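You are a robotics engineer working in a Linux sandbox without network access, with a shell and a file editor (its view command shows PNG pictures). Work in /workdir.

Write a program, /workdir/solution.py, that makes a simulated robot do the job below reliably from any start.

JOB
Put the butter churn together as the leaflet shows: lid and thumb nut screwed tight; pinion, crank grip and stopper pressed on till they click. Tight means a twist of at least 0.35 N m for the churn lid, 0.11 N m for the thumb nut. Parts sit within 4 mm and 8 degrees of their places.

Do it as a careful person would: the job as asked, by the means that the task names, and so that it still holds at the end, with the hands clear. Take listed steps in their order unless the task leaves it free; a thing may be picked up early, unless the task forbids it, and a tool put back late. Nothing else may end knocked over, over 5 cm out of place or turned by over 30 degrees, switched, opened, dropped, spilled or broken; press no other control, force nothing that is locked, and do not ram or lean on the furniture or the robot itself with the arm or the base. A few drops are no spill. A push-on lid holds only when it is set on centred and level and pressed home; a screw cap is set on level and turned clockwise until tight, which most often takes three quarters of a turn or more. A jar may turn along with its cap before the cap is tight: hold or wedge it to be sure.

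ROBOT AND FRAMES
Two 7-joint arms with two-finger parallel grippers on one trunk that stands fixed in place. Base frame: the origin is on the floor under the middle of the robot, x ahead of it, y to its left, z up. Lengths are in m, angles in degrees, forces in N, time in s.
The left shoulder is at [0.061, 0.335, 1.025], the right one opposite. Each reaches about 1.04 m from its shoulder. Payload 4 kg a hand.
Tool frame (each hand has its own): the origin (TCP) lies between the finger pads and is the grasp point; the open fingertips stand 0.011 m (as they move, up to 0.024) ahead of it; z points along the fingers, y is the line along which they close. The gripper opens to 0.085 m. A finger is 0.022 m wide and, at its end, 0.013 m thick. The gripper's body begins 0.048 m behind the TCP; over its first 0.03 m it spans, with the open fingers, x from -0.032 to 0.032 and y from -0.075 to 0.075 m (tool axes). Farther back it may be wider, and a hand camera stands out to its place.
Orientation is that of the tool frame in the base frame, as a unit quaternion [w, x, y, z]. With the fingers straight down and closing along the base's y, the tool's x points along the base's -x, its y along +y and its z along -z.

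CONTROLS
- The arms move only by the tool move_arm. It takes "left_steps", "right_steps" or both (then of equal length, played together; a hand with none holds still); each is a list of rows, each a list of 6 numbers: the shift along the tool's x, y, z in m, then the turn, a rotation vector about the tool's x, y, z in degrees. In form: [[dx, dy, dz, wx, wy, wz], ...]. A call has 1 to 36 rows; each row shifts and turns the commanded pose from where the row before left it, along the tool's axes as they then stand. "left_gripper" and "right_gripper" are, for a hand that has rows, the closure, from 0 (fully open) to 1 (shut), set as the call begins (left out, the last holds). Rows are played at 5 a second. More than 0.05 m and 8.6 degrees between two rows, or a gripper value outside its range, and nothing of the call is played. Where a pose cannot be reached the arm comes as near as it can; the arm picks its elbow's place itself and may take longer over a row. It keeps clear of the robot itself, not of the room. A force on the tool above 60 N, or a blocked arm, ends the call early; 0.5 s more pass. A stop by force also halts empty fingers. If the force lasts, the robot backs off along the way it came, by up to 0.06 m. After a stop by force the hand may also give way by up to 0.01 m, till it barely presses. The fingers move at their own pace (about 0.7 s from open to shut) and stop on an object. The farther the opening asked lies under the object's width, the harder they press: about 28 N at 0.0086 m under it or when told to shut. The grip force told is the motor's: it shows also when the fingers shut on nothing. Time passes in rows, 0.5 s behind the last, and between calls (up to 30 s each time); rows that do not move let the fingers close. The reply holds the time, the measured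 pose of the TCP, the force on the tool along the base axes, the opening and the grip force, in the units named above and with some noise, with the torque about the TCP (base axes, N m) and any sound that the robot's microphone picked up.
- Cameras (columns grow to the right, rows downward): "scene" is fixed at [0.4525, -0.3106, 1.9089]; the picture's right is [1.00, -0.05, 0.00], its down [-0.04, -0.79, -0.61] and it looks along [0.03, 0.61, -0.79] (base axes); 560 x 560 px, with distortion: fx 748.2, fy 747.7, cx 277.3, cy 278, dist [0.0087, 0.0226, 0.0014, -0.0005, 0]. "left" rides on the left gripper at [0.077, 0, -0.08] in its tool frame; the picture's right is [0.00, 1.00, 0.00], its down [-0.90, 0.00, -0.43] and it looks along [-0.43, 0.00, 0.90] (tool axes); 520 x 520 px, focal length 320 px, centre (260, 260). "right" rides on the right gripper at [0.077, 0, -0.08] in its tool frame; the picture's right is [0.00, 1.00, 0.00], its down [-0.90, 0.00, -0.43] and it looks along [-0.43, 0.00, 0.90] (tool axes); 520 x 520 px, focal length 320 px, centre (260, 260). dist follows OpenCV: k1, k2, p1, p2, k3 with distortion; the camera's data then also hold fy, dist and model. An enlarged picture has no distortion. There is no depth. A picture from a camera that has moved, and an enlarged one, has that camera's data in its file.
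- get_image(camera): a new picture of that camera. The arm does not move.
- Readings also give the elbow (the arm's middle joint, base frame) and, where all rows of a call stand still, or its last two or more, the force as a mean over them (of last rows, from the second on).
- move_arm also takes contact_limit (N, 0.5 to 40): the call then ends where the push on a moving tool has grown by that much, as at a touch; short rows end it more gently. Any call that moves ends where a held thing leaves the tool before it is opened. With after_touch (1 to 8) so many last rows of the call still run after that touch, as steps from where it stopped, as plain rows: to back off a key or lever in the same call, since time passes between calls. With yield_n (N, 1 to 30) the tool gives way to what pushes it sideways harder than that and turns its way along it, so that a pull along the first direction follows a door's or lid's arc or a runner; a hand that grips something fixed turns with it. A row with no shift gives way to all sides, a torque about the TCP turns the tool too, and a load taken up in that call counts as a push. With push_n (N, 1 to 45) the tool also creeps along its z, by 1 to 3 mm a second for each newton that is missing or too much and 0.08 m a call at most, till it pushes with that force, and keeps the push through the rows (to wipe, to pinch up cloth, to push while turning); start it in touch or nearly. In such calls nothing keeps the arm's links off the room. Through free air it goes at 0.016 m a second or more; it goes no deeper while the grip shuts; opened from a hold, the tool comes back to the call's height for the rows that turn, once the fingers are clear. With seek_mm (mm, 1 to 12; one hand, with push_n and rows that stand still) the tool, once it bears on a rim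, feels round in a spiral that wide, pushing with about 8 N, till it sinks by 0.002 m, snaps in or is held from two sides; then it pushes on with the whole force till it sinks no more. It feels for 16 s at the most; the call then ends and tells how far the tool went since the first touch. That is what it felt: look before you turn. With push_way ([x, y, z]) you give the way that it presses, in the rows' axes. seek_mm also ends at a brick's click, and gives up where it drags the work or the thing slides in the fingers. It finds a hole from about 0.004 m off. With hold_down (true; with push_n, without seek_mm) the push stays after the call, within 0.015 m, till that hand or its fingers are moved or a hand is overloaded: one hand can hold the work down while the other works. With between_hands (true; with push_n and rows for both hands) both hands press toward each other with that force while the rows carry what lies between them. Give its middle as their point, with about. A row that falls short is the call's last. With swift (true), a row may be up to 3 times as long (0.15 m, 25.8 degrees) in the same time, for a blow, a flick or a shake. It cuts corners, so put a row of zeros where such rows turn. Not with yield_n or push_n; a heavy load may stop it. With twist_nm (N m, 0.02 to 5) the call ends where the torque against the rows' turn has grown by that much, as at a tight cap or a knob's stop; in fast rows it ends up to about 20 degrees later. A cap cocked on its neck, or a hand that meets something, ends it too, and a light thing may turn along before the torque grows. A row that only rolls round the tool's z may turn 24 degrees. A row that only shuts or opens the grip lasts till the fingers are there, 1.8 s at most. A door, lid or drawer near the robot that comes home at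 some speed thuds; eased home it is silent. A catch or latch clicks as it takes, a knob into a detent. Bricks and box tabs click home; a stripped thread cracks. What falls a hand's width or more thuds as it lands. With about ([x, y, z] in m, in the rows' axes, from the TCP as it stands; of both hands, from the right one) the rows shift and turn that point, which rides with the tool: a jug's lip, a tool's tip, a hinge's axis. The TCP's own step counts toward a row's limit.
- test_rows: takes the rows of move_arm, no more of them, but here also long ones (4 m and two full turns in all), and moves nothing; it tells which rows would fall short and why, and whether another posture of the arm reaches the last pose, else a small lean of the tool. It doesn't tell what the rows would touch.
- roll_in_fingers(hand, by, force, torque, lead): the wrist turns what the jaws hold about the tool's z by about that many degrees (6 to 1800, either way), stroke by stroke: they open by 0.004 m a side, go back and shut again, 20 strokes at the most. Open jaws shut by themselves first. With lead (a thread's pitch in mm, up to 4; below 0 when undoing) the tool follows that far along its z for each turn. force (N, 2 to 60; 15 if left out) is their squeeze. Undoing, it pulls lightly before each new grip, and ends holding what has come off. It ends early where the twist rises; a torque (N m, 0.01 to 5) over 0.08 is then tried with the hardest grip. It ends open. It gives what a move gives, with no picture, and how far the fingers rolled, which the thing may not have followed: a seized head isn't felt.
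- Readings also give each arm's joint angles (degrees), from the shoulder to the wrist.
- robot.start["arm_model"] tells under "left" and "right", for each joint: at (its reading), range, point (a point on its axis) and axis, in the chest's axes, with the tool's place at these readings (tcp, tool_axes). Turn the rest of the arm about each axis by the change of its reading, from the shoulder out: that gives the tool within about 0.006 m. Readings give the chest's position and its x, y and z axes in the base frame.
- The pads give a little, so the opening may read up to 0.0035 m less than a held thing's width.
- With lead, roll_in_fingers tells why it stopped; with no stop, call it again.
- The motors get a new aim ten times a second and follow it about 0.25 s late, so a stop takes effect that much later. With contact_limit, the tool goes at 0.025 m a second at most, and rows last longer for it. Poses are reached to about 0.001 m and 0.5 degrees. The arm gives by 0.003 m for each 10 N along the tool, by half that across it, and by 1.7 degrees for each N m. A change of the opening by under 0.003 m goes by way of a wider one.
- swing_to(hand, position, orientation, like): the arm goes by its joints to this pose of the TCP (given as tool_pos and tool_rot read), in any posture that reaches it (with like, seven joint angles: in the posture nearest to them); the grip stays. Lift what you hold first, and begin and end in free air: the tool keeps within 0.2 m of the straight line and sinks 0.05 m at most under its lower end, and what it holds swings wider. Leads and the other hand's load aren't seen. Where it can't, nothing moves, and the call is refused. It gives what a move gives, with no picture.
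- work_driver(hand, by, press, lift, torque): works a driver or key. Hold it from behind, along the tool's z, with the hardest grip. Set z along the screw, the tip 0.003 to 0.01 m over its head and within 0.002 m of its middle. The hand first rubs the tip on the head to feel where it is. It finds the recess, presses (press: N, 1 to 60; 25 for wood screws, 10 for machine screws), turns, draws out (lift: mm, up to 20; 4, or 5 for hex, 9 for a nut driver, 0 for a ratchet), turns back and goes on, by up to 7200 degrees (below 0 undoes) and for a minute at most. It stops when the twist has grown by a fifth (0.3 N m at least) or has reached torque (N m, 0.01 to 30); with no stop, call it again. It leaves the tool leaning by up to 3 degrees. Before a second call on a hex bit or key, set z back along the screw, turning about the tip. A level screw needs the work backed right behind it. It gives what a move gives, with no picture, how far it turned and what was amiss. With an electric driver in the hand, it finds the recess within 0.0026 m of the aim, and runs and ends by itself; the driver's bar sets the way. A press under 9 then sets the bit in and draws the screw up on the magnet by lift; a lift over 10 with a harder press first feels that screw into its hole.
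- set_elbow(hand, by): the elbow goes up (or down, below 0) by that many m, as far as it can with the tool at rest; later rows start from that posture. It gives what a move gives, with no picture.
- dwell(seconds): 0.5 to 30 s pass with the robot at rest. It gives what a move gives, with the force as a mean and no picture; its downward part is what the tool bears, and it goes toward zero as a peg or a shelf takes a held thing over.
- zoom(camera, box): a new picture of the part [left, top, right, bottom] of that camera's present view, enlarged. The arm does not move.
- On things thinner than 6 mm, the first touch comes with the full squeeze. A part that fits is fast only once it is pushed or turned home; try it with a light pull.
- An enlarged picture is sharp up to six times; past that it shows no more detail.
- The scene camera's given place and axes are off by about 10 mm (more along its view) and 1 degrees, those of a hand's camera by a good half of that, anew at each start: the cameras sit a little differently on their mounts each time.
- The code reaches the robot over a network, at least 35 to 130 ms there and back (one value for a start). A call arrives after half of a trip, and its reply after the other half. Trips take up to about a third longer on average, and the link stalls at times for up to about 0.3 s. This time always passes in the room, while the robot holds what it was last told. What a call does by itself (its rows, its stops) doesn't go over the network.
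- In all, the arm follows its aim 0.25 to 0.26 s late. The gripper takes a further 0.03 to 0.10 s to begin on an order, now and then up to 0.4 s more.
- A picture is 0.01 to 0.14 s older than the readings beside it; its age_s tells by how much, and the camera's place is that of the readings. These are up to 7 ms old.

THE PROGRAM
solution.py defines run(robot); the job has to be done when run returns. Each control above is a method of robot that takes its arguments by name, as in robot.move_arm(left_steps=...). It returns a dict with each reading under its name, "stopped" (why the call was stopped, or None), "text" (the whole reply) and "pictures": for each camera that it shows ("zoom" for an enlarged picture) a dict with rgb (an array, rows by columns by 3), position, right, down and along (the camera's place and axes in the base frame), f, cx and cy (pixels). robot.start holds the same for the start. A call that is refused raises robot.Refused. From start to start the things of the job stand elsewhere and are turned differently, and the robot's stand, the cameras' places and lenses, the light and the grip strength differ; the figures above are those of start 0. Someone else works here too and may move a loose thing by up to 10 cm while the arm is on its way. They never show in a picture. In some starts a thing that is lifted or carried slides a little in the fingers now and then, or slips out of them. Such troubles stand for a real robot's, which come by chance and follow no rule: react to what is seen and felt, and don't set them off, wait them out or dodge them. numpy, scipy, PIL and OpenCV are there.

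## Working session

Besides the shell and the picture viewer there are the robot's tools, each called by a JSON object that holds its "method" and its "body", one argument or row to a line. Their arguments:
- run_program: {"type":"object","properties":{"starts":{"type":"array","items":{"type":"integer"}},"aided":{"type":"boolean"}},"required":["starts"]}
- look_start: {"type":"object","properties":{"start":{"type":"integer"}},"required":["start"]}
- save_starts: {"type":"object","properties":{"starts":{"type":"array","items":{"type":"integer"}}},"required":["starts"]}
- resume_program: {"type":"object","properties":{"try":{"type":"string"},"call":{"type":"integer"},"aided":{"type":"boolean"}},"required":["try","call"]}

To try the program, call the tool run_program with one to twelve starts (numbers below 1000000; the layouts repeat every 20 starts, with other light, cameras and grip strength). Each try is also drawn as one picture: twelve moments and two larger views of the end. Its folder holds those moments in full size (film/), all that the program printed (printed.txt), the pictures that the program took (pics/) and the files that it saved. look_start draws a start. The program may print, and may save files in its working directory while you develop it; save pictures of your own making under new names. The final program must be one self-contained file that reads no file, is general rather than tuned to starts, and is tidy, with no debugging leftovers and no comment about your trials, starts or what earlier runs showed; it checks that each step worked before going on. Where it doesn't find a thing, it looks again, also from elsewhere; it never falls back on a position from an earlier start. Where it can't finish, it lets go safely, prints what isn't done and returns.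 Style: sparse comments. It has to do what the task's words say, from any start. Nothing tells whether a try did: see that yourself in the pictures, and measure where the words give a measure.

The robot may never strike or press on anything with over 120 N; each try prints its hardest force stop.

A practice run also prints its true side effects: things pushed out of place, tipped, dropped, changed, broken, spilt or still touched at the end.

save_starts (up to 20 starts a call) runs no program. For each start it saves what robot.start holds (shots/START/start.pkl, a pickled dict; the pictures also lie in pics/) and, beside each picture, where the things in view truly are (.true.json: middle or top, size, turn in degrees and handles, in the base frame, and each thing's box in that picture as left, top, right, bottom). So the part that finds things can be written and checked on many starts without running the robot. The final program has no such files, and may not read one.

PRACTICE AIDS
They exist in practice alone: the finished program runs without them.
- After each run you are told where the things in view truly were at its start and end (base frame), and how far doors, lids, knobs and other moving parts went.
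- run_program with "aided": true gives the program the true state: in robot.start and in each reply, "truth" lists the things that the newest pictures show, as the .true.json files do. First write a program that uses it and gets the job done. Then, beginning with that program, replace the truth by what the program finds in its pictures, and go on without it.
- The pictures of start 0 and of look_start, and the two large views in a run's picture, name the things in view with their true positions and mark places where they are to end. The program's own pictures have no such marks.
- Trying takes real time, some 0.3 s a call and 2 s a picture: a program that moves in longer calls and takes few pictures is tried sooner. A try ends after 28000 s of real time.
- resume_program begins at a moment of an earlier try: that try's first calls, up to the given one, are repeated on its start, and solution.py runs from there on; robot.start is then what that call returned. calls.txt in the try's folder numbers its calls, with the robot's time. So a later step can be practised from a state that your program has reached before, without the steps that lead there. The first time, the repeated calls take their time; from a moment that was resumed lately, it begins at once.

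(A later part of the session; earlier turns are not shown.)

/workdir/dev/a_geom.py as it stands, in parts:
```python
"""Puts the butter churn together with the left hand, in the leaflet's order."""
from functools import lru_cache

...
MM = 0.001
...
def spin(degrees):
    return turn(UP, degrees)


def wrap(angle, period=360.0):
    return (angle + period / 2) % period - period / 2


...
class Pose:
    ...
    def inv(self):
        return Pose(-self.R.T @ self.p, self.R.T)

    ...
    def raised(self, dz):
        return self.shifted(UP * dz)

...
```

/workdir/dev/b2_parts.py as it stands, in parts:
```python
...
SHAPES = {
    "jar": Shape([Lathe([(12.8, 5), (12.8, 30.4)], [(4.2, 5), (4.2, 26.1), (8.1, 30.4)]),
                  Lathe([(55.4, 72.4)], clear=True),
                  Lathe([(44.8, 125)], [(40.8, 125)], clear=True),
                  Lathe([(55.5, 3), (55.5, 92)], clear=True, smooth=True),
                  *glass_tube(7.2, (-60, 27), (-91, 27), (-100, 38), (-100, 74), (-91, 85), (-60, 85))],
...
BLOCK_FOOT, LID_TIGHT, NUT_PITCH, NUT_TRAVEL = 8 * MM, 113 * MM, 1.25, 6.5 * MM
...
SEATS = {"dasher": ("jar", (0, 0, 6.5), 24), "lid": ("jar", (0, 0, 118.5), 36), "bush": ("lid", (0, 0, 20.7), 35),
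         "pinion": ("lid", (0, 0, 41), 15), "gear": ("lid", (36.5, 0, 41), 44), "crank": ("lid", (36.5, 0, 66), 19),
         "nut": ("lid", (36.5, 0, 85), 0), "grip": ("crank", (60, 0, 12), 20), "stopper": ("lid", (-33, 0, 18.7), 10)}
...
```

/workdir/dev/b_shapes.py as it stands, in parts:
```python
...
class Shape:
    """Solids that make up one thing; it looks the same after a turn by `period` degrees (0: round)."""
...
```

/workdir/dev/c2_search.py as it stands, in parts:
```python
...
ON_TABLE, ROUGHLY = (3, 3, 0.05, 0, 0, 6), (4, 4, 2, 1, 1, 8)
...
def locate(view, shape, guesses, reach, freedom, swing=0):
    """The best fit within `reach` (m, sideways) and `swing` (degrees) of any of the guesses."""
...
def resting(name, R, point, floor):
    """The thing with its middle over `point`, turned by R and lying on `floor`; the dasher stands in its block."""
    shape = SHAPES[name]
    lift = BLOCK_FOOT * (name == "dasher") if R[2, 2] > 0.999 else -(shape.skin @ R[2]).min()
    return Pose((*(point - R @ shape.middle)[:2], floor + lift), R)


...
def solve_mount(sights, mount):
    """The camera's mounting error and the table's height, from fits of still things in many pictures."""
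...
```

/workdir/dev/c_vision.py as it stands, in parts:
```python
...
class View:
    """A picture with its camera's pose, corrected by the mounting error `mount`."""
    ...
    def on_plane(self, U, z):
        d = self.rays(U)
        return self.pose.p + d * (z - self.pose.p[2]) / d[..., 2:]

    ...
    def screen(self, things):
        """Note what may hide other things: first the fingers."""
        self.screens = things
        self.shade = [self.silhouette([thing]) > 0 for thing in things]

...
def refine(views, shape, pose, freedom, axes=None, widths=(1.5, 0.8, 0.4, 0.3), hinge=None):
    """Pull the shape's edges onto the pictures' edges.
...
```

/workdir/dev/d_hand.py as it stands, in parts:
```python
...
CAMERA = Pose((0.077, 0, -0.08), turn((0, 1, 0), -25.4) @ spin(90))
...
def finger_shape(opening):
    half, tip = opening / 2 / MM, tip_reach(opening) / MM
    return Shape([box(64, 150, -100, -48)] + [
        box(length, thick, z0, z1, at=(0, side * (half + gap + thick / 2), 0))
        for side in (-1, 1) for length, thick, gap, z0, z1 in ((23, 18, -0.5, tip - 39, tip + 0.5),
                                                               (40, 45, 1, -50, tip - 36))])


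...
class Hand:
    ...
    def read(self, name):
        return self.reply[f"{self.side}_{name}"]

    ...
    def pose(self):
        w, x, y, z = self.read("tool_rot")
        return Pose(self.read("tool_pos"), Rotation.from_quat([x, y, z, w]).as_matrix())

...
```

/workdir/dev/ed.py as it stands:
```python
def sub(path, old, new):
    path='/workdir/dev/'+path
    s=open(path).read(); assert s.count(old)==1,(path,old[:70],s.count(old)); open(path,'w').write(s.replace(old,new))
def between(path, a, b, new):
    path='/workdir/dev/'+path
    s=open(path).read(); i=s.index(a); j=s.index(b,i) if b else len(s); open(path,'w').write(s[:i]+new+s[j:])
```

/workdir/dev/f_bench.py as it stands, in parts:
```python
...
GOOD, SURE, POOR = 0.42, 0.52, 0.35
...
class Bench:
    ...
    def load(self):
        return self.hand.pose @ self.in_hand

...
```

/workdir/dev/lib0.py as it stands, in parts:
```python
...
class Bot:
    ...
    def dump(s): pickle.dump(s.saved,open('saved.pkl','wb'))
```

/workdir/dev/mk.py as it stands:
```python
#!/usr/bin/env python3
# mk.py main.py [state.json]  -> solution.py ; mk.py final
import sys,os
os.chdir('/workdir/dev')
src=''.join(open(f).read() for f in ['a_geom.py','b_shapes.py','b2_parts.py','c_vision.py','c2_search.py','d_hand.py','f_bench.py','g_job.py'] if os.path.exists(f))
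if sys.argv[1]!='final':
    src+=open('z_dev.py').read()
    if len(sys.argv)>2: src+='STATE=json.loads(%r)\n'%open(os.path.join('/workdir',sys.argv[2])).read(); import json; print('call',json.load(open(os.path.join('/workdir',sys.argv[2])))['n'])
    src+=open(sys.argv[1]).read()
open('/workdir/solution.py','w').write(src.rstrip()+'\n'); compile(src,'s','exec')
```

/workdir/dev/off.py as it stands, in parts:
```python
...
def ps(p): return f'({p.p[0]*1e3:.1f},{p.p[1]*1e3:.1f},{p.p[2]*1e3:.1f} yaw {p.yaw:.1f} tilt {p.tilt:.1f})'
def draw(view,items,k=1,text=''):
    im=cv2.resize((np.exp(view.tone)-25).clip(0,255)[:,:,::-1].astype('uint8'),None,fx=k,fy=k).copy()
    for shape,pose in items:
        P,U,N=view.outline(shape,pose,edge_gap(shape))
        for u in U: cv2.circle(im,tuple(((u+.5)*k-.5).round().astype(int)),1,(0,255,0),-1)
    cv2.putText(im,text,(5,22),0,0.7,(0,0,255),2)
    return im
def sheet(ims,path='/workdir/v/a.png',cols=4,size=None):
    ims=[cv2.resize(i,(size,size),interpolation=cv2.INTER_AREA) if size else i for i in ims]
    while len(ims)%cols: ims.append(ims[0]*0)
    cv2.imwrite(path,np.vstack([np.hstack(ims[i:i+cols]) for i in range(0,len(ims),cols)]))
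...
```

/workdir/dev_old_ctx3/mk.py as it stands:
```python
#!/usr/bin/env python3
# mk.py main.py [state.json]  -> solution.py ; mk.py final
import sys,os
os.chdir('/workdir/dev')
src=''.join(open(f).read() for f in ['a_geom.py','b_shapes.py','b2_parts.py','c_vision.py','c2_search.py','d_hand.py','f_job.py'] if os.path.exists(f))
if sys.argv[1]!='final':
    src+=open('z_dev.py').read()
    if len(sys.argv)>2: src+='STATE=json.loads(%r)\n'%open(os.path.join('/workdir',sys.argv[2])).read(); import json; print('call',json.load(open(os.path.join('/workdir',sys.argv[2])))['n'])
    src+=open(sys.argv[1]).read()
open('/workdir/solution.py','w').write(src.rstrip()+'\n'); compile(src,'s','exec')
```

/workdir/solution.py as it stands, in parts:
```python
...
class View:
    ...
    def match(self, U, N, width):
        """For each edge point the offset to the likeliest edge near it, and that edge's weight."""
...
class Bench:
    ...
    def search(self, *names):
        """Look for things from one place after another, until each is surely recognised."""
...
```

```bash
cd /workdir; cat > dev/r201.py <<'EOF'
exec(open('/workdir/dev/off.py').read())
D='/workdir/runs/044_start201/pics/'
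def V(n,mount=None,opening=0.085):
    d=json.load(open(D+f'{n:03d}_zoom.json')); d['rgb']=cv2.imread(D+f'{n:03d}_zoom.png')[:,:,::-1]
    v=View(d,mount); v.tool=v.told@CAMERA.inv(); v.screen([(finger_shape(opening),v.tool)]); return v
T={'bush':(0.437,0.431,46),'gear':(0.307,0.642,51),'crank':(0.533,0.284,-44),'pinion':(0.339,0.543,77),'nut':(0.651,0.267,40),'stopper':(0.451,0.785,11)}
if not os.path.exists('/tmp/m201.pkl'):
    sights=[]
    for n in (28,29,30,31,32,33,34,35,36,40,41,42,43,44,48,49,52,53,54,57,58,59):
        v=V(n)
        c=v.on_plane(v.size/2,0.75)
        name=min(T,key=lambda k:np.hypot(T[k][0]-c[0],T[k][1]-c[1]))
        d=np.hypot(T[name][0]-c[0],T[name][1]-c[1])
        if d>0.03: continue
        g=resting(name,spin(T[name][2]),np.array([*T[name][:2],0]),0.74)
        f=locate(v,SHAPES[name],[g],0.018,(3,3,3,0,0,6),20)
        print(n,name,round(d,3),ps(f.pose),round(f.score,2))
        if f.score>GOOD: sights.append((name,f))
    mount=Pose()
    for _ in range(2):
        mount,table,places=solve_mount(sights,mount)
        sights=[(name,refine([fit.matches[0][0]],SHAPES[name],Pose((*places[name],table),fit.pose.R),(2,2,0.01,0,0,0),widths=(0.8,0.4,0.3))) for name,fit in sights]
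    pickle.dump((mount.p,mount.R,table),open('/tmp/m201.pkl','wb'))
p,R,table=pickle.load(open('/tmp/m201.pkl','rb')); mount=Pose(p,R); print(table,p)
EOF
cat > /tmp/t.py <<'EOF'
exec(open('/workdir/dev/r201.py').read())
jar=Pose((0.516+0.0265*np.cos(np.radians(-27)),0.508+0.0265*np.sin(np.radians(-27)),table),spin(-27))
lid=jar.raised(LID_TIGHT)
def things(lid,cy=0):
    out=[(SHAPES['jar'],lid.raised(-LID_TIGHT))]
    for n in ('bush','pinion','gear','crank'):
        out.append((SHAPES[n],lid@Pose(np.multiply(SEATS[n][1],MM),spin(cy if n=='crank' else 0))))
    return out
ims=[]
for n in (259,286,290):
    v=V(n,mount); v.screen(v.screens+things(lid))
    f=locate(v,SHAPES['lid'],[lid],0.02,ON_TABLE,60)
    print(n,ps(f.pose),f.score)
    v=V(n,mount); v.screen(v.screens+things(f.pose))
    g=refine([v],SHAPES['lid'],f.pose,ON_TABLE); print('  ',ps(g.pose),g.score)
    ims.append(draw(v,[(SHAPES['lid'],g.pose)],1,str(n)))
sheet(ims,cols=3)
EOF
python3 /tmp/t.py
```

```text
42 pinion 0.023 (329.0,542.6,739.5 yaw 77.4 tilt 0.0) 0.65
48 bush 0.004 (438.7,426.8,741.2 yaw 45.8 tilt 0.0) 0.9
49 crank 0.012 (514.7,299.0,739.6 yaw -44.3 tilt 0.0) 0.65
52 bush 0.004 (432.7,429.3,737.1 yaw 45.9 tilt 0.0) 0.94
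53 gear 0.005 (301.3,637.6,736.3 yaw 51.0 tilt 0.0) 0.83
54 pinion 0.012 (334.8,539.1,737.7 yaw 77.3 tilt 0.0) 0.7
57 bush 0.005 (430.0,434.9,739.0 yaw 46.0 tilt 0.0) 0.94
58 gear 0.007 (298.9,644.9,738.5 yaw 51.0 tilt 0.0) 0.8
59 pinion 0.011 (332.5,545.6,739.1 yaw 77.8 tilt 0.0) 0.66
0.7401656310586411 [-0.0012 -0.0037 -0.0059]
259 (537.2,494.6,853.2 yaw -28.0 tilt 0.0) 0.6244124910957832
   (537.2,494.6,853.2 yaw -27.9 tilt 0.0) 0.629126530215135
286 (534.6,487.4,853.2 yaw -58.4 tilt 0.0) 0.5355978655980412
   (534.7,487.4,853.2 yaw -58.2 tilt 0.0) 0.654319030481661
290 (534.9,487.5,853.2 yaw -57.7 tilt 0.0) 0.5770203836682664
   (534.8,487.5,853.2 yaw -57.9 tilt 0.0) 0.6703506086136628
```

View /workdir/v/a.png

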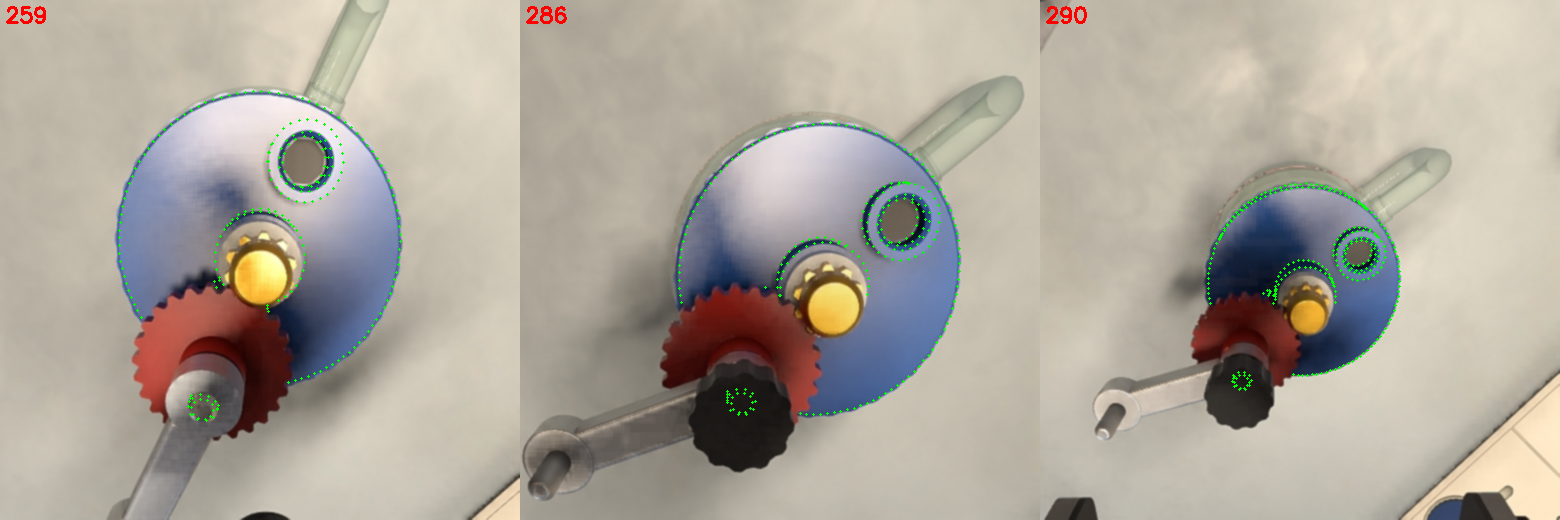

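```bash
cd /workdir; cat > /tmp/t.py <<'EOF'
exec(open('/workdir/dev/r201.py').read())
for n,z in ((259,table+.113+.0425),(286,table+.113+.0425),(262,0.98),(326,0.942),(331,0.97)):
    v=V(n,mount); print(n,'centre',v.on_plane(v.size/2,z),'tool',ps(v.tool))
ims=[draw(V(n,mount),[],1,str(n)) for n in (326,331,333)]
sheet(ims,cols=3)
EOF
python3 /tmp/t.py; for s in 200 202 203 204 205 206; do grep -B1 -A14 roll_in runs/044_start$s/calls.txt | awk '{printf "%s%s ", $2, ($4=="zoom"?"z":$4=="move_arm"?"":"R")}'; echo; done
```

```text
0.7401656310586411 [-0.0012 -0.0037 -0.0059]
259 centre [0.536  0.4946 0.8957] tool (590.5,494.0,1005.1 yaw 178.8 tilt 179.7)
286 centre [0.5224 0.4731 0.8957] tool (574.1,453.7,1040.2 yaw 173.3 tilt 179.8)
262 centre [0.5745 0.4775 0.98  ] tool (569.8,477.7,1007.8 yaw 178.8 tilt 179.7)
326 centre [0.5528 0.4567 0.942 ] tool (554.9,456.7,1020.7 yaw 150.2 tilt 179.6)
331 centre [0.556  0.4541 0.97  ] tool (553.7,456.1,993.2 yaw 150.0 tilt 179.5)
498.2 559.7R 632.6R 659.1R 660.2 661.2 662.5 663.9 665.2 666.6 667.9 669.3 670.6 672.0 673.4 674.9 675.9 678.4R 
340.0 404.6R 482.5R 487.1 488.2 489.6 491.0 492.3 493.7 495.1 496.4 497.8 499.2 500.5 501.9 503.3 504.6 
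297.1 362.1R 441.9R 446.5 447.6 449.0 450.3 451.7 453.0 454.4 455.7 457.1 458.4 460.0 460.9 462.1 467.6 
345.6 411.5R 492.9R 497.5 498.7 500.1 501.5 502.9 504.3 505.7 507.1 508.5 509.9 511.3 512.7 514.3 515.3 
310.0 376.4R 456.0R 460.2 461.4 462.7 464.1 465.4 466.8 468.1 469.5 470.9 472.2 473.8 474.7 480.3 480.4z 
387.4 453.3R 513.7R 539.3R 544.3 545.4 546.8 548.1 549.5 550.8 552.2 553.5 554.9 556.4 557.4 558.5 564.1 564.1z 
```

View /workdir/v/a.png

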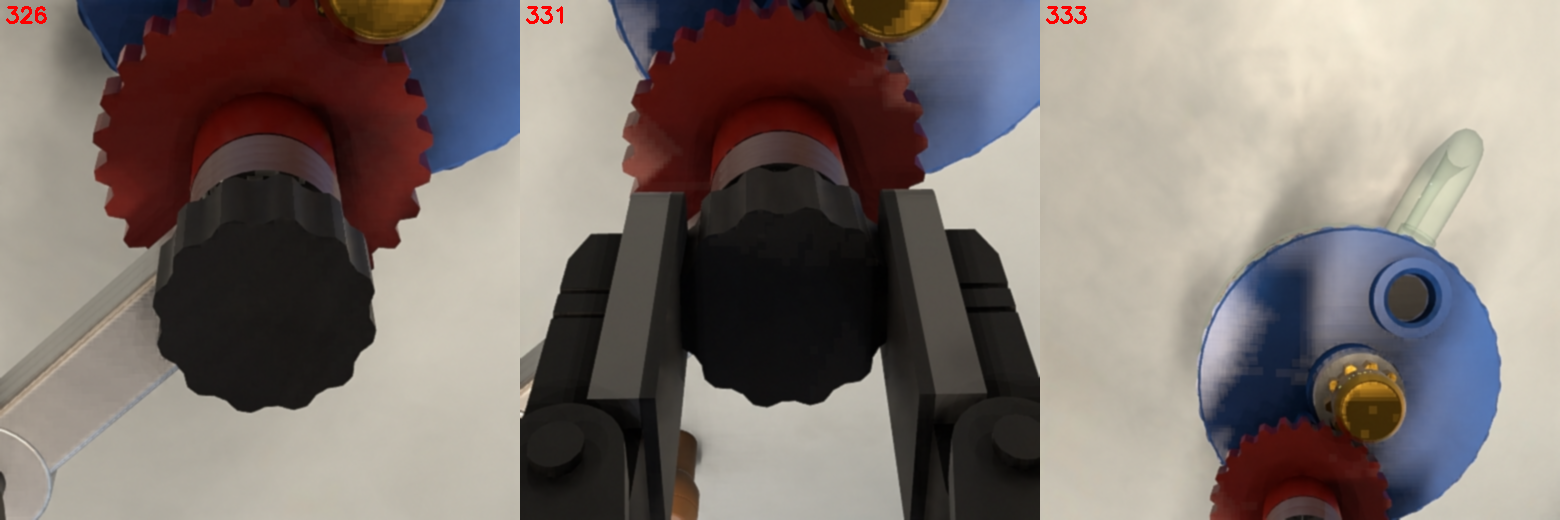

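```bash
cd /workdir; cat dev/nut.py; for d in runs/04[123]_*; do echo $d; grep -B1 "roll_in" $d/log.txt | sed -E 's/^ *//; s/\{[^}]*\}//' | cut -c1-230; done | head -90
```

```text
import glob,re,sys
for f in sorted(glob.glob('/workdir/runs/'+sys.argv[1]+'*/log.txt')):
    L=open(f).read().split('\n'); cur=None; Y={}; tw=[]; rolled=[]; cr=None; lid=None
    for l in L:
        m=re.match(r'> fasten (\w+)',l)
        if m: cur=m.group(1)
        m=re.match(r' *TRUTH churn jar \[([\d.]+), ([\d.]+), [\d.]+\] ([-\d.]+)',l)
        if m and cur: Y[cur]=float(m.group(3))
        if cur=='nut':
            if re.search(r'push_n: [1-9]\d',l): tw.append(float(re.search(r'Tz ([-\d.]+)',l).group(1)))
            m=re.search(r'fingers rolled: ([\d.]+) strokes: (\d+)',l)
            if m: rolled.append((int(float(m.group(1))),int(m.group(2))))
    if 'nut' in Y: print(f.split('/')[3],'lid',Y['lid']-Y['dasher'],'nut',Y['nut']-Y['crank'],len(tw),sum(r[0] for r in rolled),rolled[-1],' '.join('%d'%(100*t) for t in tw))
runs/041_start103
> fasten nut
#238 t460.5 roll_in_fingers  (552.9,457.6,965.7 yaw 30.4 tilt 0.6) F [0.2, 0.2, 0.5] Tz 0.0 w 0.0405 q7 147.8 el [0.25, 0.47, 1.37] fingers rolled: 1030.0 strokes: 6
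#239 t521.7 roll_in_fingers  (553.0,454.6,963.0 yaw -9.8 tilt 0.8) F [-0.1, -0.9, 0.0] Tz -0.02 w 0.0405 q7 174.9 el [0.25, 0.54, 1.34] fingers rolled: 760.0 strokes: 5
#240 t556.8 roll_in_fingers  (552.7,454.3,962.3 yaw 166.4 tilt 0.6) F [-0.2, -0.4, -0.2] Tz -0.01 w 0.0405 q7 22.7 el [0.26, 0.41, 1.39] fingers rolled: 181.0 strokes: 4 stopped: the twist at the wrist rose to the torque asked for
runs/041_start104
> fasten nut
#329 t631.3 roll_in_fingers  (623.4,521.0,968.0 yaw 27.7 tilt 0.3) F [0.6, -1.3, -0.1] Tz -0.01 w 0.0413 q7 156.7 el [0.31, 0.5, 1.31] fingers rolled: 1030.0 strokes: 6
#330 t709.8 roll_in_fingers  (624.4,519.8,965.4 yaw 100.3 tilt 0.3) F [-1.2, -0.4, 0.7] Tz -0.03 w 0.0407 q7 91.8 el [0.32, 0.46, 1.33] fingers rolled: 862.0 strokes: 7 stopped: the twist at the wrist rose to the torque asked for
runs/041_start105
> fasten nut
#305 t571.4 roll_in_fingers  (634.3,490.5,967.8 yaw 22.8 tilt 0.6) F [0.5, -0.6, -0.3] Tz -0.01 w 0.0403 q7 159.2 el [0.33, 0.48, 1.32] fingers rolled: 1030.0 strokes: 6
#306 t630.6 roll_in_fingers  (634.8,490.7,965.8 yaw 23.1 tilt 0.6) F [-0.3, -0.5, 0.1] Tz 0.02 w 0.0403 q7 159.5 el [0.32, 0.48, 1.31] fingers rolled: 720.0 strokes: 5
#307 t656.4 roll_in_fingers  (635.4,490.4,965.2 yaw 101.2 tilt 0.2) F [0.0, 0.6, 0.0] Tz 0.03 w 0.0403 q7 88.2 el [0.33, 0.44, 1.33] fingers rolled: 143.0 strokes: 3 stopped: the twist at the wrist rose to the torque asked for
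runs/041_start106
> fasten nut
#290 t515.3 roll_in_fingers  (542.5,459.8,967.4 yaw 30.4 tilt 0.8) F [-0.2, -0.1, 0.3] Tz -0.03 w 0.0406 q7 147.4 el [0.25, 0.47, 1.37] fingers rolled: 1030.0 strokes: 6
#291 t575.9 roll_in_fingers  (542.8,459.4,965.3 yaw -9.2 tilt 0.8) F [-0.3, 0.2, 0.0] Tz 0.01 w 0.0406 q7 175.3 el [0.24, 0.53, 1.34] fingers rolled: 760.0 strokes: 5
#292 t602.0 roll_in_fingers  (543.4,458.5,965.4 yaw 103.8 tilt 0.7) F [-0.5, 0.4, 0.0] Tz 0.03 w 0.0406 q7 78.4 el [0.25, 0.45, 1.38] fingers rolled: 119.0 strokes: 3 stopped: the twist at the wrist rose to the torque asked for
runs/042_start110
> fasten nut
#221 t419.9 roll_in_fingers  (621.1,491.7,969.9 yaw 29.0 tilt 0.1) F [0.1, 0.3, -0.4] Tz 0.03 w 0.0415 q7 152.9 el [0.31, 0.49, 1.32] fingers rolled: 1030.0 strokes: 6
#222 t500.0 roll_in_fingers  (620.7,491.2,967.9 yaw 106.1 tilt 0.7) F [-0.1, -0.1, -0.3] Tz -0.03 w 0.0415 q7 83.4 el [0.31, 0.44, 1.34] fingers rolled: 872.0 strokes: 7 stopped: the twist at the wrist rose to the torque asked for
runs/042_start116
> fasten nut
#215 t402.4 roll_in_fingers  (550.2,470.4,966.9 yaw 28.6 tilt 0.8) F [0.5, 0.3, 0.0] Tz 0.02 w 0.0411 q7 150.3 el [0.25, 0.48, 1.37] fingers rolled: 1030.0 strokes: 6
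#216 t482.3 roll_in_fingers  (547.8,468.6,964.8 yaw 99.7 tilt 0.7) F [0.2, -0.2, 0.3] Tz 0.01 w 0.0406 q7 86.7 el [0.26, 0.44, 1.38] fingers rolled: 866.0 strokes: 7 stopped: the twist at the wrist rose to the torque asked for
runs/042_start117
> fasten nut
#239 t444.3 roll_in_fingers  (619.9,462.8,969.7 yaw 25.0 tilt 0.1) F [-0.5, 0.3, 0.7] Tz 0.0 w 0.0406 q7 153.3 el [0.31, 0.48, 1.33] fingers rolled: 1030.0 strokes: 6
#240 t523.6 roll_in_fingers  (618.1,460.4,966.9 yaw 102.3 tilt 0.8) F [0.3, -0.4, -0.1] Tz 0.05 w 0.0406 q7 84.2 el [0.31, 0.44, 1.34] fingers rolled: 872.0 strokes: 7 stopped: the twist at the wrist rose to the torque asked for
runs/042_start123
> fasten nut
#230 t417.1 roll_in_fingers  (542.7,450.4,970.4 yaw 18.6 tilt 0.4) F [-0.1, -0.2, 0.2] Tz -0.02 w 0.0402 q7 157.3 el [0.25, 0.48, 1.37] fingers rolled: 1030.0 strokes: 6
#231 t479.0 roll_in_fingers  (541.3,449.8,969.1 yaw -10.9 tilt 0.8) F [-0.3, 0.2, -0.2] Tz -0.04 w 0.0402 q7 175.2 el [0.25, 0.54, 1.34] fingers rolled: 750.0 strokes: 5
#232 t503.9 roll_in_fingers  (541.3,449.0,969.1 yaw 97.9 tilt 0.8) F [-0.7, 0.0, 0.0] Tz 0.02 w 0.0402 q7 82.4 el [0.25, 0.45, 1.38] fingers rolled: 119.0 strokes: 3 stopped: the twist at the wrist rose to the torque asked for
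--
#306 t610.2 move_arm  (541.7,452.5,965.9 yaw -10.0 tilt 0.6) F [-0.9, -2.0, 0.3] Tz 0.01 w 0.0275 q7 -143.2 el [0.28, 0.33, 1.39]
#307 t620.9 roll_in_fingers  (542.1,452.9,966.1 yaw -9.6 tilt 0.5) F [0.2, -0.3, -0.3] Tz 0.0 w 0.0408 q7 -143.5 el [0.28, 0.33, 1.39] fingers rolled: 0.0 strokes: 2 stopped: the twist at the wrist rose to the torque asked for
runs/042_start124
> fasten nut
#241 t449.4 roll_in_fingers  (622.1,520.8,969.0 yaw 26.7 tilt 0.5) F [0.9, -0.3, -0.1] Tz -0.02 w 0.0408 q7 157.3 el [0.31, 0.5, 1.32] fingers rolled: 1030.0 strokes: 6
#242 t530.4 roll_in_fingers  (623.5,519.9,967.4 yaw 102.3 tilt 0.2) F [0.3, -0.2, 0.6] Tz 0.0 w 0.0408 q7 89.8 el [0.32, 0.46, 1.33] fingers rolled: 862.0 strokes: 7 stopped: the twist at the wrist rose to the torque asked for
runs/042_start125
> fasten nut
#229 t444.6 roll_in_fingers  (633.6,496.1,967.7 yaw 29.1 tilt 0.6) F [-0.7, -0.7, -0.1] Tz -0.02 w 0.0407 q7 154.0 el [0.32, 0.49, 1.32] fingers rolled: 1030.0 strokes: 6
#230 t504.0 roll_in_fingers  (633.5,493.6,965.7 yaw 18.9 tilt 0.3) F [0.1, -0.1, 0.0] Tz -0.01 w 0.0407 q7 163.2 el [0.32, 0.49, 1.32] fingers rolled: 730.0 strokes: 5
#231 t530.3 roll_in_fingers  (633.7,492.8,965.6 yaw 104.6 tilt 0.3) F [0.0, 0.4, 0.4] Tz -0.05 w 0.0407 q7 85.3 el [0.33, 0.45, 1.33] fingers rolled: 143.0 strokes: 3 stopped: the twist at the wrist rose to the torque asked for
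runs/042_start126
> fasten nut
#217 t405.5 roll_in_fingers  (536.5,448.4,968.7 yaw 23.7 tilt 0.2) F [0.2, 0.9, 0.4] Tz 0.0 w 0.0408 q7 152.0 el [0.24, 0.48, 1.37] fingers rolled: 1030.0 strokes: 6
#218 t484.4 roll_in_fingers  (535.6,447.6,965.8 yaw 92.2 tilt 1.2) F [0.6, -0.8, -1.0] Tz -0.04 w 0.0408 q7 91.4 el [0.24, 0.44, 1.39] fingers rolled: 866.0 strokes: 7 stopped: the twist at the wrist rose to the torque asked for
runs/042_start137
> fasten nut
#219 t432.5 roll_in_fingers  (614.9,459.9,971.1 yaw 25.1 tilt 0.5) F [0.6, 0.6, 0.5] Tz 0.0 w 0.0402 q7 152.2 el [0.31, 0.48, 1.33] fingers rolled: 1030.0 strokes: 6
#220 t492.2 roll_in_fingers  (614.1,457.5,970.8 yaw 15.3 tilt 0.4) F [-0.2, -0.5, 0.0] Tz -0.02 w 0.0402 q7 161.8 el [0.3, 0.48, 1.33] fingers rolled: 730.0 strokes: 5
#221 t517.8 roll_in_fingers  (614.5,456.8,971.2 yaw 102.0 tilt 0.5) F [0.0, -1.4, -1.6] Tz 0.0 w 0.0396 q7 84.0 el [0.31, 0.43, 1.35] fingers rolled: 143.0 strokes: 3 stopped: the twist at the wrist rose to the torque asked for
runs/043_start106
> fasten nut
#221 t410.1 roll_in_fingers  (544.8,462.3,967.7 yaw 28.1 tilt 0.5) F [-0.3, -0.3, 0.1] Tz -0.01 w 0.041 q7 150.1 el [0.25, 0.48, 1.37] fingers rolled: 1030.0 strokes: 6
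#222 t469.7 roll_in_fingers  (543.7,461.5,965.9 yaw -1.8 tilt 0.6) F [0.5, -0.3, -0.6] Tz 0.01 w 0.041 q7 175.9 el [0.24, 0.5, 1.36] fingers rolled: 750.0 strokes: 5
#223 t495.1 roll_in_fingers  (544.4,460.9,966.0 yaw 98.9 tilt 0.3) F [-0.4, 0.6, 0.0] Tz -0.01 w 0.041 q7 87.6 el [0.25, 0.44, 1.38] fingers rolled: 118.0 strokes: 3 stopped: the twist at the wrist rose to the torque asked for
runs/043_start123
> fasten nut
#235 t434.7 roll_in_fingers  (544.9,451.1,968.8 yaw 23.2 tilt 0.7) F [-1.2, 0.3, 0.1] Tz 0.0 w 0.0403 q7 153.1 el [0.25, 0.48, 1.37] fingers rolled: 1030.0 strokes: 6
#236 t495.2 roll_in_fingers  (544.1,449.1,965.9 yaw -7.1 tilt 1.1) F [0.9, 0.4, -1.1] Tz -0.01 w 0.0403 q7 175.3 el [0.25, 0.51, 1.35] fingers rolled: 750.0 strokes: 5
#237 t522.7 roll_in_fingers  (543.6,448.6,965.4 yaw 99.2 tilt 0.9) F [0.1, -0.1, 0.2] Tz -0.03 w 0.0398 q7 83.0 el [0.25, 0.44, 1.38] fingers rolled: 120.0 strokes: 3 stopped: the twist at the wrist rose to the torque asked for
runs/043_start126
> fasten nut
#208 t387.8 roll_in_fingers  (546.7,463.9,967.2 yaw 20.4 tilt 0.4) F [-0.4, 0.3, -0.1] Tz 0.02 w 0.0409 q7 156.1 el [0.24, 0.49, 1.37] fingers rolled: 1030.0 strokes: 6
#209 t448.3 roll_in_fingers  (547.9,462.3,964.0 yaw -9.9 tilt 1.0) F [0.4, -0.1, 0.3] Tz 0.0 w 0.0409 q7 175.2 el [0.25, 0.55, 1.33] fingers rolled: 750.0 strokes: 5
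#210 t473.9 roll_in_fingers  (547.0,462.8,963.3 yaw 90.6 tilt 0.7) F [-0.1, -0.4, 0.1] Tz 0.01 w 0.0409 q7 89.9 el [0.25, 0.47, 1.37] fingers rolled: 119.0 strokes: 3 stopped: the twist at the wrist rose to the torque asked for
runs/043_start57
> fasten nut
#232 t433.9 roll_in_fingers  (620.2,463.2,968.0 yaw 19.3 tilt 0.7) F [0.3, 0.8, -0.4] Tz 0.01 w 0.0406 q7 157.8 el [0.31, 0.48, 1.33] fingers rolled: 1030.0 strokes: 6
#233 t494.5 roll_in_fingers  (621.8,462.4,966.2 yaw 19.0 tilt 0.7) F [-0.3, -0.3, 1.1] Tz -0.01 w 0.0406 q7 158.7 el [0.31, 0.48, 1.33] fingers rolled: 720.0 strokes: 5
#234 t520.8 roll_in_fingers  (620.1,462.2,965.7 yaw 98.8 tilt 1.2) F [0.0, 0.2, -0.4] Tz 0.01 w 0.0406 q7 86.6 el [0.31, 0.43, 1.35] fingers rolled: 144.0 strokes: 3 stopped: the twist at the wrist rose to the torque asked for
runs/043_start69
> fasten nut
#240 t453.5 roll_in_fingers  (603.5,467.1,969.5 yaw 26.2 tilt 0.9) F [0.5, -0.4, 0.2] Tz 0.0 w 0.041 q7 151.7 el [0.3, 0.48, 1.34] fingers rolled: 1030.0 strokes: 6
#241 t533.5 roll_in_fingers  (603.6,466.9,967.7 yaw 106.8 tilt 0.6) F [-0.2, -0.3, -0.1] Tz 0.03 w 0.041 q7 80.3 el [0.3, 0.44, 1.36] fingers rolled: 872.0 strokes: 7 stopped: the twist at the wrist rose to the torque asked for
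runs/043_start77
> fasten nut
#216 t439.5 roll_in_fingers  (616.2,462.7,969.2 yaw 25.4 tilt 0.3) F [-0.1, -0.5, 0.0] Tz -0.01 w 0.0407 q7 153.0 el [0.31, 0.48, 1.33] fingers rolled: 1030.0 strokes: 6
#217 t518.4 roll_in_fingers  (613.9,460.1,966.7 yaw 104.0 tilt 0.8) F [-0.6, 0.0, -0.3] Tz 0.02 w 0.0407 q7 82.2 el [0.31, 0.43, 1.35] fingers rolled: 872.0 strokes: 7 stopped: the twist at the wrist rose to the torque asked for
runs/043_start83
> fasten nut
#240 t430.2 roll_in_fingers  (555.0,458.9,967.6 yaw 24.5 tilt 0.4) F [-0.2, 0.0, -1.2] Tz 0.0 w 0.0404 q7 152.2 el [0.25, 0.48, 1.36] fingers rolled: 1030.0 strokes: 6
#241 t489.3 roll_in_fingers  (554.3,458.2,965.4 yaw -6.0 tilt 0.6) F [0.1, 0.0, 0.4] Tz 0.0 w 0.0397 q7 175.5 el [0.25, 0.52, 1.35] fingers rolled: 750.0 strokes: 5
#242 t514.4 roll_in_fingers  (553.9,456.6,965.0 yaw 101.8 tilt 0.6) F [-0.1, -0.5, 0.0] Tz -0.01 w 0.0406 q7 82.2 el [0.26, 0.44, 1.38] fingers rolled: 119.0 strokes: 3 stopped: the twist at the wrist rose to the torque asked for
```

```bash
cd /workdir; cat dev/e0.py; sed -n 90,140p dev/z_dev.py; python3 dev/mk.py e0.py
```

```text
_advance=Job.advance
def advance(self,name):
    try: _advance(self,name)
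    except Exception as e:
        EVENTS.append(f'{name}@{SPY[0].n}:{type(e).__name__[0]} {str(e)[:28]}')
        if not isinstance(e,(Trouble,GiveUp)): log(traceback.format_exc())
        raise
Job.advance=advance; EVENTS=[]
_run=run
def run(robot):
    robot=Spy(robot)
    try: _run(robot)
    except Exception: traceback.print_exc(); log(traceback.format_exc())
    finally: finish(); print(*EVENTS,sep='; '); log('EVENTS',*EVENTS); import resource; log('RES',resource.getrusage(0).ru_maxrss//1000,'MB',round(time.process_time()),'s')
```

{"method": "run_program", "body": {
  "starts": [201],
  "aided": true
}}

```text
start 201: the program ran to its end; ended at 610 s after 304 calls; force stops 0; side effects: none; picture: runs/045_start201/film.png
truly, at the start (base frame, m): churn jar middle [0.516, 0.508, 0.802], turned -27.0 degrees; churn dasher middle [0.478, 0.706, 0.829], turned 63.0 degrees; shaft bush middle [0.437, 0.431, 0.75], turned 46.0 degrees; drive gear middle [0.307, 0.642, 0.752], turned 51.0 degrees; churn crank middle [0.533, 0.284, 0.756], turned -44.0 degrees; churn lid middle [0.701, 0.392, 0.782], turned -45.0 degrees; pinion gear middle [0.339, 0.543, 0.75], turned 77.0 degrees; thumb nut middle [0.651, 0.267, 0.751], turned 40.0 degrees; crank grip middle [0.79, 0.261, 0.762], turned 11.0 degrees; stopper middle [0.451, 0.785, 0.754], turned 11.0 degrees; dasher block middle [0.478, 0.706, 0.754], turned 63.0 degrees; churn leaflet middle [0.769, 0.737, 0.873], turned -41.0 degrees
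truly, at the end (base frame, m): churn jar middle [0.518, 0.511, 0.802], turned -32.0 degrees; churn dasher middle [0.54, 0.497, 0.828], turned 40.0 degrees; shaft bush middle [0.54, 0.497, 0.883], turned 32.0 degrees; drive gear middle [0.572, 0.48, 0.906], turned 8.0 degrees; churn crank middle [0.598, 0.464, 0.934], turned -30.0 degrees; churn lid middle [0.54, 0.497, 0.896], turned -29.0 degrees; pinion gear middle [0.54, 0.497, 0.904], turned 73.0 degrees; thumb nut middle [0.572, 0.479, 0.942], turned -64.0 degrees; crank grip middle [0.625, 0.449, 0.951], turned 29.0 degrees; stopper middle [0.51, 0.513, 0.885], turned -27.0 degrees
The churn is put together.
nut@218:T it has slid in the fingers
```

```bash
cd /workdir; cp dev/final_044.py solution.py; grep -A22 "> fasten nut" runs/045_start201/log.txt | sed -E 's/^ *//; s/\{[^}]*\}//' | cut -c1-200; grep -h -A3 "^> pick" runs/04[35]*/log.txt | head -0; python3 - <<'EOF'
import glob,re
import numpy as np
W={}
for f in glob.glob('/workdir/runs/04[0-5]*/log.txt'):
    cur=None; L=open(f).read().split('\n')
    for i,l in enumerate(L):
        m=re.match(r'> set_on (\w+)',l)
        if m: cur=m.group(1); n=0
        elif l.startswith('>'): cur=None
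        m=re.search(r'F \[([-\d.]+), ([-\d.]+), ([-\d.]+)\]',l)
        if cur and m and 'contact' not in l and 'push' not in l: W.setdefault(cur,[]).append([float(x) for x in m.groups()])
for k,v in W.items(): print(k,len(v),np.mean(v,0).round(2),np.std(v,0).round(2))
EOF
```

```text
> fasten nut
#238 t425.3 roll_in_fingers  (572.2,479.5,968.5 yaw 45.0 tilt 1.0) F [0.1, 0.0, 0.6] Tz 0.01 w 0.0403 q7 136.2 el [0.27, 0.47, 1.36] fingers rolled: 1030.0 strokes: 6
#239 t504.9 roll_in_fingers  (572.9,479.1,965.9 yaw 116.2 tilt 0.6) F [-0.3, -0.1, 0.0] Tz 0.03 w 0.0403 q7 73.6 el [0.28, 0.43, 1.37] fingers rolled: 876.0 strokes: 7 stopped: the twist at the wrist 
#240 t509.1 move_arm  (573.0,479.4,966.4 yaw -134.4 tilt 0.8) F [0.3, 1.0, 0.6] Tz 0.07 w 0.0403 q7 -23.3 el [0.3, 0.38, 1.37]
#241 t510.3 move_arm  (572.4,480.0,966.4 yaw -134.4 tilt 0.8) F [-1.9, 0.7, 0.5] Tz -0.02 w 0.0277 q7 -23.3 el [0.29, 0.38, 1.37]
#242 t511.8 move_arm  (572.6,480.0,966.4 yaw -135.5 tilt 0.6) F [-4.1, 0.7, 13.0] Tz 0.06 w 0.0277 q7 -22.3 el [0.3, 0.38, 1.37]
#243 t513.2 move_arm  (572.3,479.9,966.4 yaw -137.0 tilt 0.5) F [-2.2, -0.4, 11.9] Tz 0.12 w 0.0277 q7 -21.0 el [0.29, 0.38, 1.37]
#244 t514.7 move_arm  (572.3,479.8,966.4 yaw -138.3 tilt 0.4) F [-1.4, 1.2, 12.9] Tz 0.13 w 0.0277 q7 -19.8 el [0.29, 0.38, 1.37]
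#245 t516.1 move_arm  (572.2,479.8,966.4 yaw -139.8 tilt 0.4) F [-0.6, 1.1, 12.3] Tz 0.11 w 0.0277 q7 -18.5 el [0.29, 0.37, 1.37]
#246 t517.5 move_arm  (572.2,479.9,966.4 yaw -141.3 tilt 0.4) F [0.7, 0.7, 11.0] Tz 0.15 w 0.0277 q7 -17.1 el [0.29, 0.38, 1.37]
#247 t519.2 move_arm  (572.3,479.9,966.4 yaw -143.0 tilt 0.4) F [-2.2, -1.1, 12.5] Tz 0.2 w 0.0277 q7 -15.6 el [0.29, 0.38, 1.37]
#248 t520.7 move_arm  (572.1,479.9,966.4 yaw -144.4 tilt 0.4) F [1.7, -0.7, 12.8] Tz 0.13 w 0.0277 q7 -14.5 el [0.28, 0.38, 1.38]
#249 t522.1 move_arm  (572.2,479.8,966.3 yaw -145.9 tilt 0.4) F [-0.9, 0.3, 12.8] Tz 0.16 w 0.0277 q7 -13.1 el [0.29, 0.38, 1.38]
#250 t523.5 move_arm  (572.1,479.8,966.3 yaw -147.1 tilt 0.4) F [-0.4, 0.1, 12.6] Tz 0.14 w 0.0277 q7 -11.9 el [0.29, 0.38, 1.37]
#251 t525.0 move_arm  (572.1,479.9,966.3 yaw -148.9 tilt 0.5) F [-0.1, -0.3, 13.0] Tz 0.2 w 0.0277 q7 -10.3 el [0.29, 0.38, 1.37]
#252 t526.6 move_arm  (571.4,479.2,966.5 yaw -149.3 tilt 0.5) F [2.3, -1.4, 1.3] Tz -0.07 w 0.0277 q7 -10.0 el [0.29, 0.38, 1.37]
#253 t527.7 move_arm  (569.9,480.3,965.2 yaw -149.3 tilt 0.6) F [0.6, 0.4, 0.9] Tz -0.04 w 0.0402 q7 -9.9 el [0.29, 0.38, 1.37]
#254 t533.3 move_arm  (590.3,478.3,1039.8 yaw -4.2 tilt 0.7) F [-0.8, -0.1, -0.1] Tz -0.02 w 0.0851 q7 -143.8 el [0.33, 0.32, 1.35]
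locate lid Fit(538.9,497.1,853.2 yaw -28.2 tilt 0.0) s=0.69
locate nut Fit(570.9,479.4,931.8 yaw -93.7 tilt 0.0) s=0.90
> square_crank
locate crank Fit(571.2,480.1,919.0 yaw -32.1 tilt 1.5) s=0.73
#258 t537.6 move_arm  (621.5,452.0,1009.5 yaw -28.2 tilt 0.5) F [0.2, 0.2, -0.5] Tz 0.01 w 0.0698 q7 -125.4 el [0.34, 0.32, 1.34]
dasher 76 [-0.08 -0.04 -0.85] [0.51 0.5  0.52]
lid 65 [ 0.04  0.02 -1.56] [0.48 0.49 0.44]
bush 58 [ 0.03  0.02 -0.02] [0.51 0.51 0.48]
pinion 58 [ 0.    0.09 -0.36] [0.48 0.47 0.5 ]
gear 64 [-0.03 -0.05 -0.51] [0.48 0.59 0.42]
crank 53 [ 0.01 -0.09 -0.41] [0.51 0.41 0.5 ]
nut 61 [ 0.04  0.1  -0.03] [0.49 0.56 0.45]
grip 93 [-0.06  0.07 -0.17] [0.48 0.51 0.51]
stopper 54 [ 0.   -0.02 -0.13] [0.53 0.41 0.44]
```

```bash
cd /workdir; cp -r dev dev_old_ctx10; cat > /tmp/e.py <<'EOF'
exec(open('/workdir/dev/ed.py').read())
sub('a_geom.py','from functools import lru_cache','from copy import copy\nfrom functools import lru_cache')
s=open('/workdir/dev/b2_parts.py').read()
s=s.rstrip('\n')+'''


def lid_with(names):
    """The lid and those of the parts whose looks hardly change as they turn on it, as one shape."""
    solids = list(SHAPES["lid"].solids)
    for name in {"bush", "pinion", "gear", "stopper"}.intersection(names):
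        for solid in map(copy, SHAPES[name].solids):
            solid.pose = Pose(np.multiply(SEATS[name][1], MM)) @ solid.pose
            solids.append(solid)
    return Shape(solids, 360)
'''
open('/workdir/dev/b2_parts.py','w').write(s)
EOF
python3 /tmp/e.py; head -3 dev/c_vision.py; cat > /tmp/t.py <<'EOF'
exec(open('/workdir/dev/r201.py').read())
shape=lid_with(['bush','pinion','gear','crank'])
true=Pose((0.5347,0.4874,table+LID_TIGHT),spin(-58.2))
rng=np.random.default_rng(0)
ims=[]
for n in range(286,326):
    if not os.path.exists(D+f'{n}_zoom.json'): continue
    v=V(n,mount)
    if v.f>330: continue
    for k in range(5):
        a=rng.uniform(0,360); g=Pose(true.p+spin(a)[:,0]*rng.uniform(0,0.1),spin(rng.uniform(0,360)))
        t=time.time(); f=locate(v,shape,[g],0.11,ON_TABLE,180)
        print(n,'off %.0f'%(np.linalg.norm(g.p-true.p)*1e3),'err %.1f %.1f'%(np.linalg.norm(f.pose.p-true.p)*1e3,wrap(f.pose.yaw+58.2)),'score %.2f'%f.score,'%.1fs'%(time.time()-t))
    ims.append(draw(v,[(shape,f.pose)],1,str(n)))
sheet(ims,cols=3)
EOF
python3 /tmp/t.py
```

```text
# ------------------------------------------------------------------ vision

EDGE_CONTRAST = 0.015
0.7401656310586411 [-0.0012 -0.0037 -0.0059]
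289 off 27 err 0.1 0.0 score 0.61 3.6s
289 off 81 err 0.1 0.0 score 0.61 3.5s
289 off 73 err 0.1 0.1 score 0.60 3.5s
289 off 82 err 0.1 -0.0 score 0.61 3.5s
289 off 3 err 0.3 0.4 score 0.60 3.4s
296 off 86 err 0.3 176.4 score 0.39 3.7s
296 off 42 err 0.2 0.4 score 0.60 3.9s
296 off 67 err 0.2 0.4 score 0.60 4.0s
296 off 38 err 0.2 0.3 score 0.61 3.7s
296 off 69 err 0.2 0.4 score 0.60 3.5s
302 off 39 err 0.3 0.2 score 0.58 3.4s
302 off 53 err 0.3 0.1 score 0.58 3.6s
302 off 89 err 51.6 -117.4 score 0.24 2.1s
302 off 57 err 47.3 -89.7 score 0.33 2.4s
302 off 34 err 0.8 -153.4 score 0.46 3.4s
309 off 23 err 0.3 0.6 score 0.64 3.7s
309 off 83 err 0.3 0.6 score 0.64 3.6s
309 off 88 err 0.3 0.6 score 0.64 3.5s
309 off 15 err 0.3 0.6 score 0.64 3.3s
309 off 23 err 0.3 0.6 score 0.64 3.3s
316 off 20 err 0.5 -0.3 score 0.65 3.2s
316 off 30 err 0.5 -0.4 score 0.65 3.0s
316 off 94 err 0.5 -0.2 score 0.65 3.4s
316 off 63 err 0.5 -0.1 score 0.66 3.5s
316 off 95 err 0.5 -0.1 score 0.66 3.4s
```

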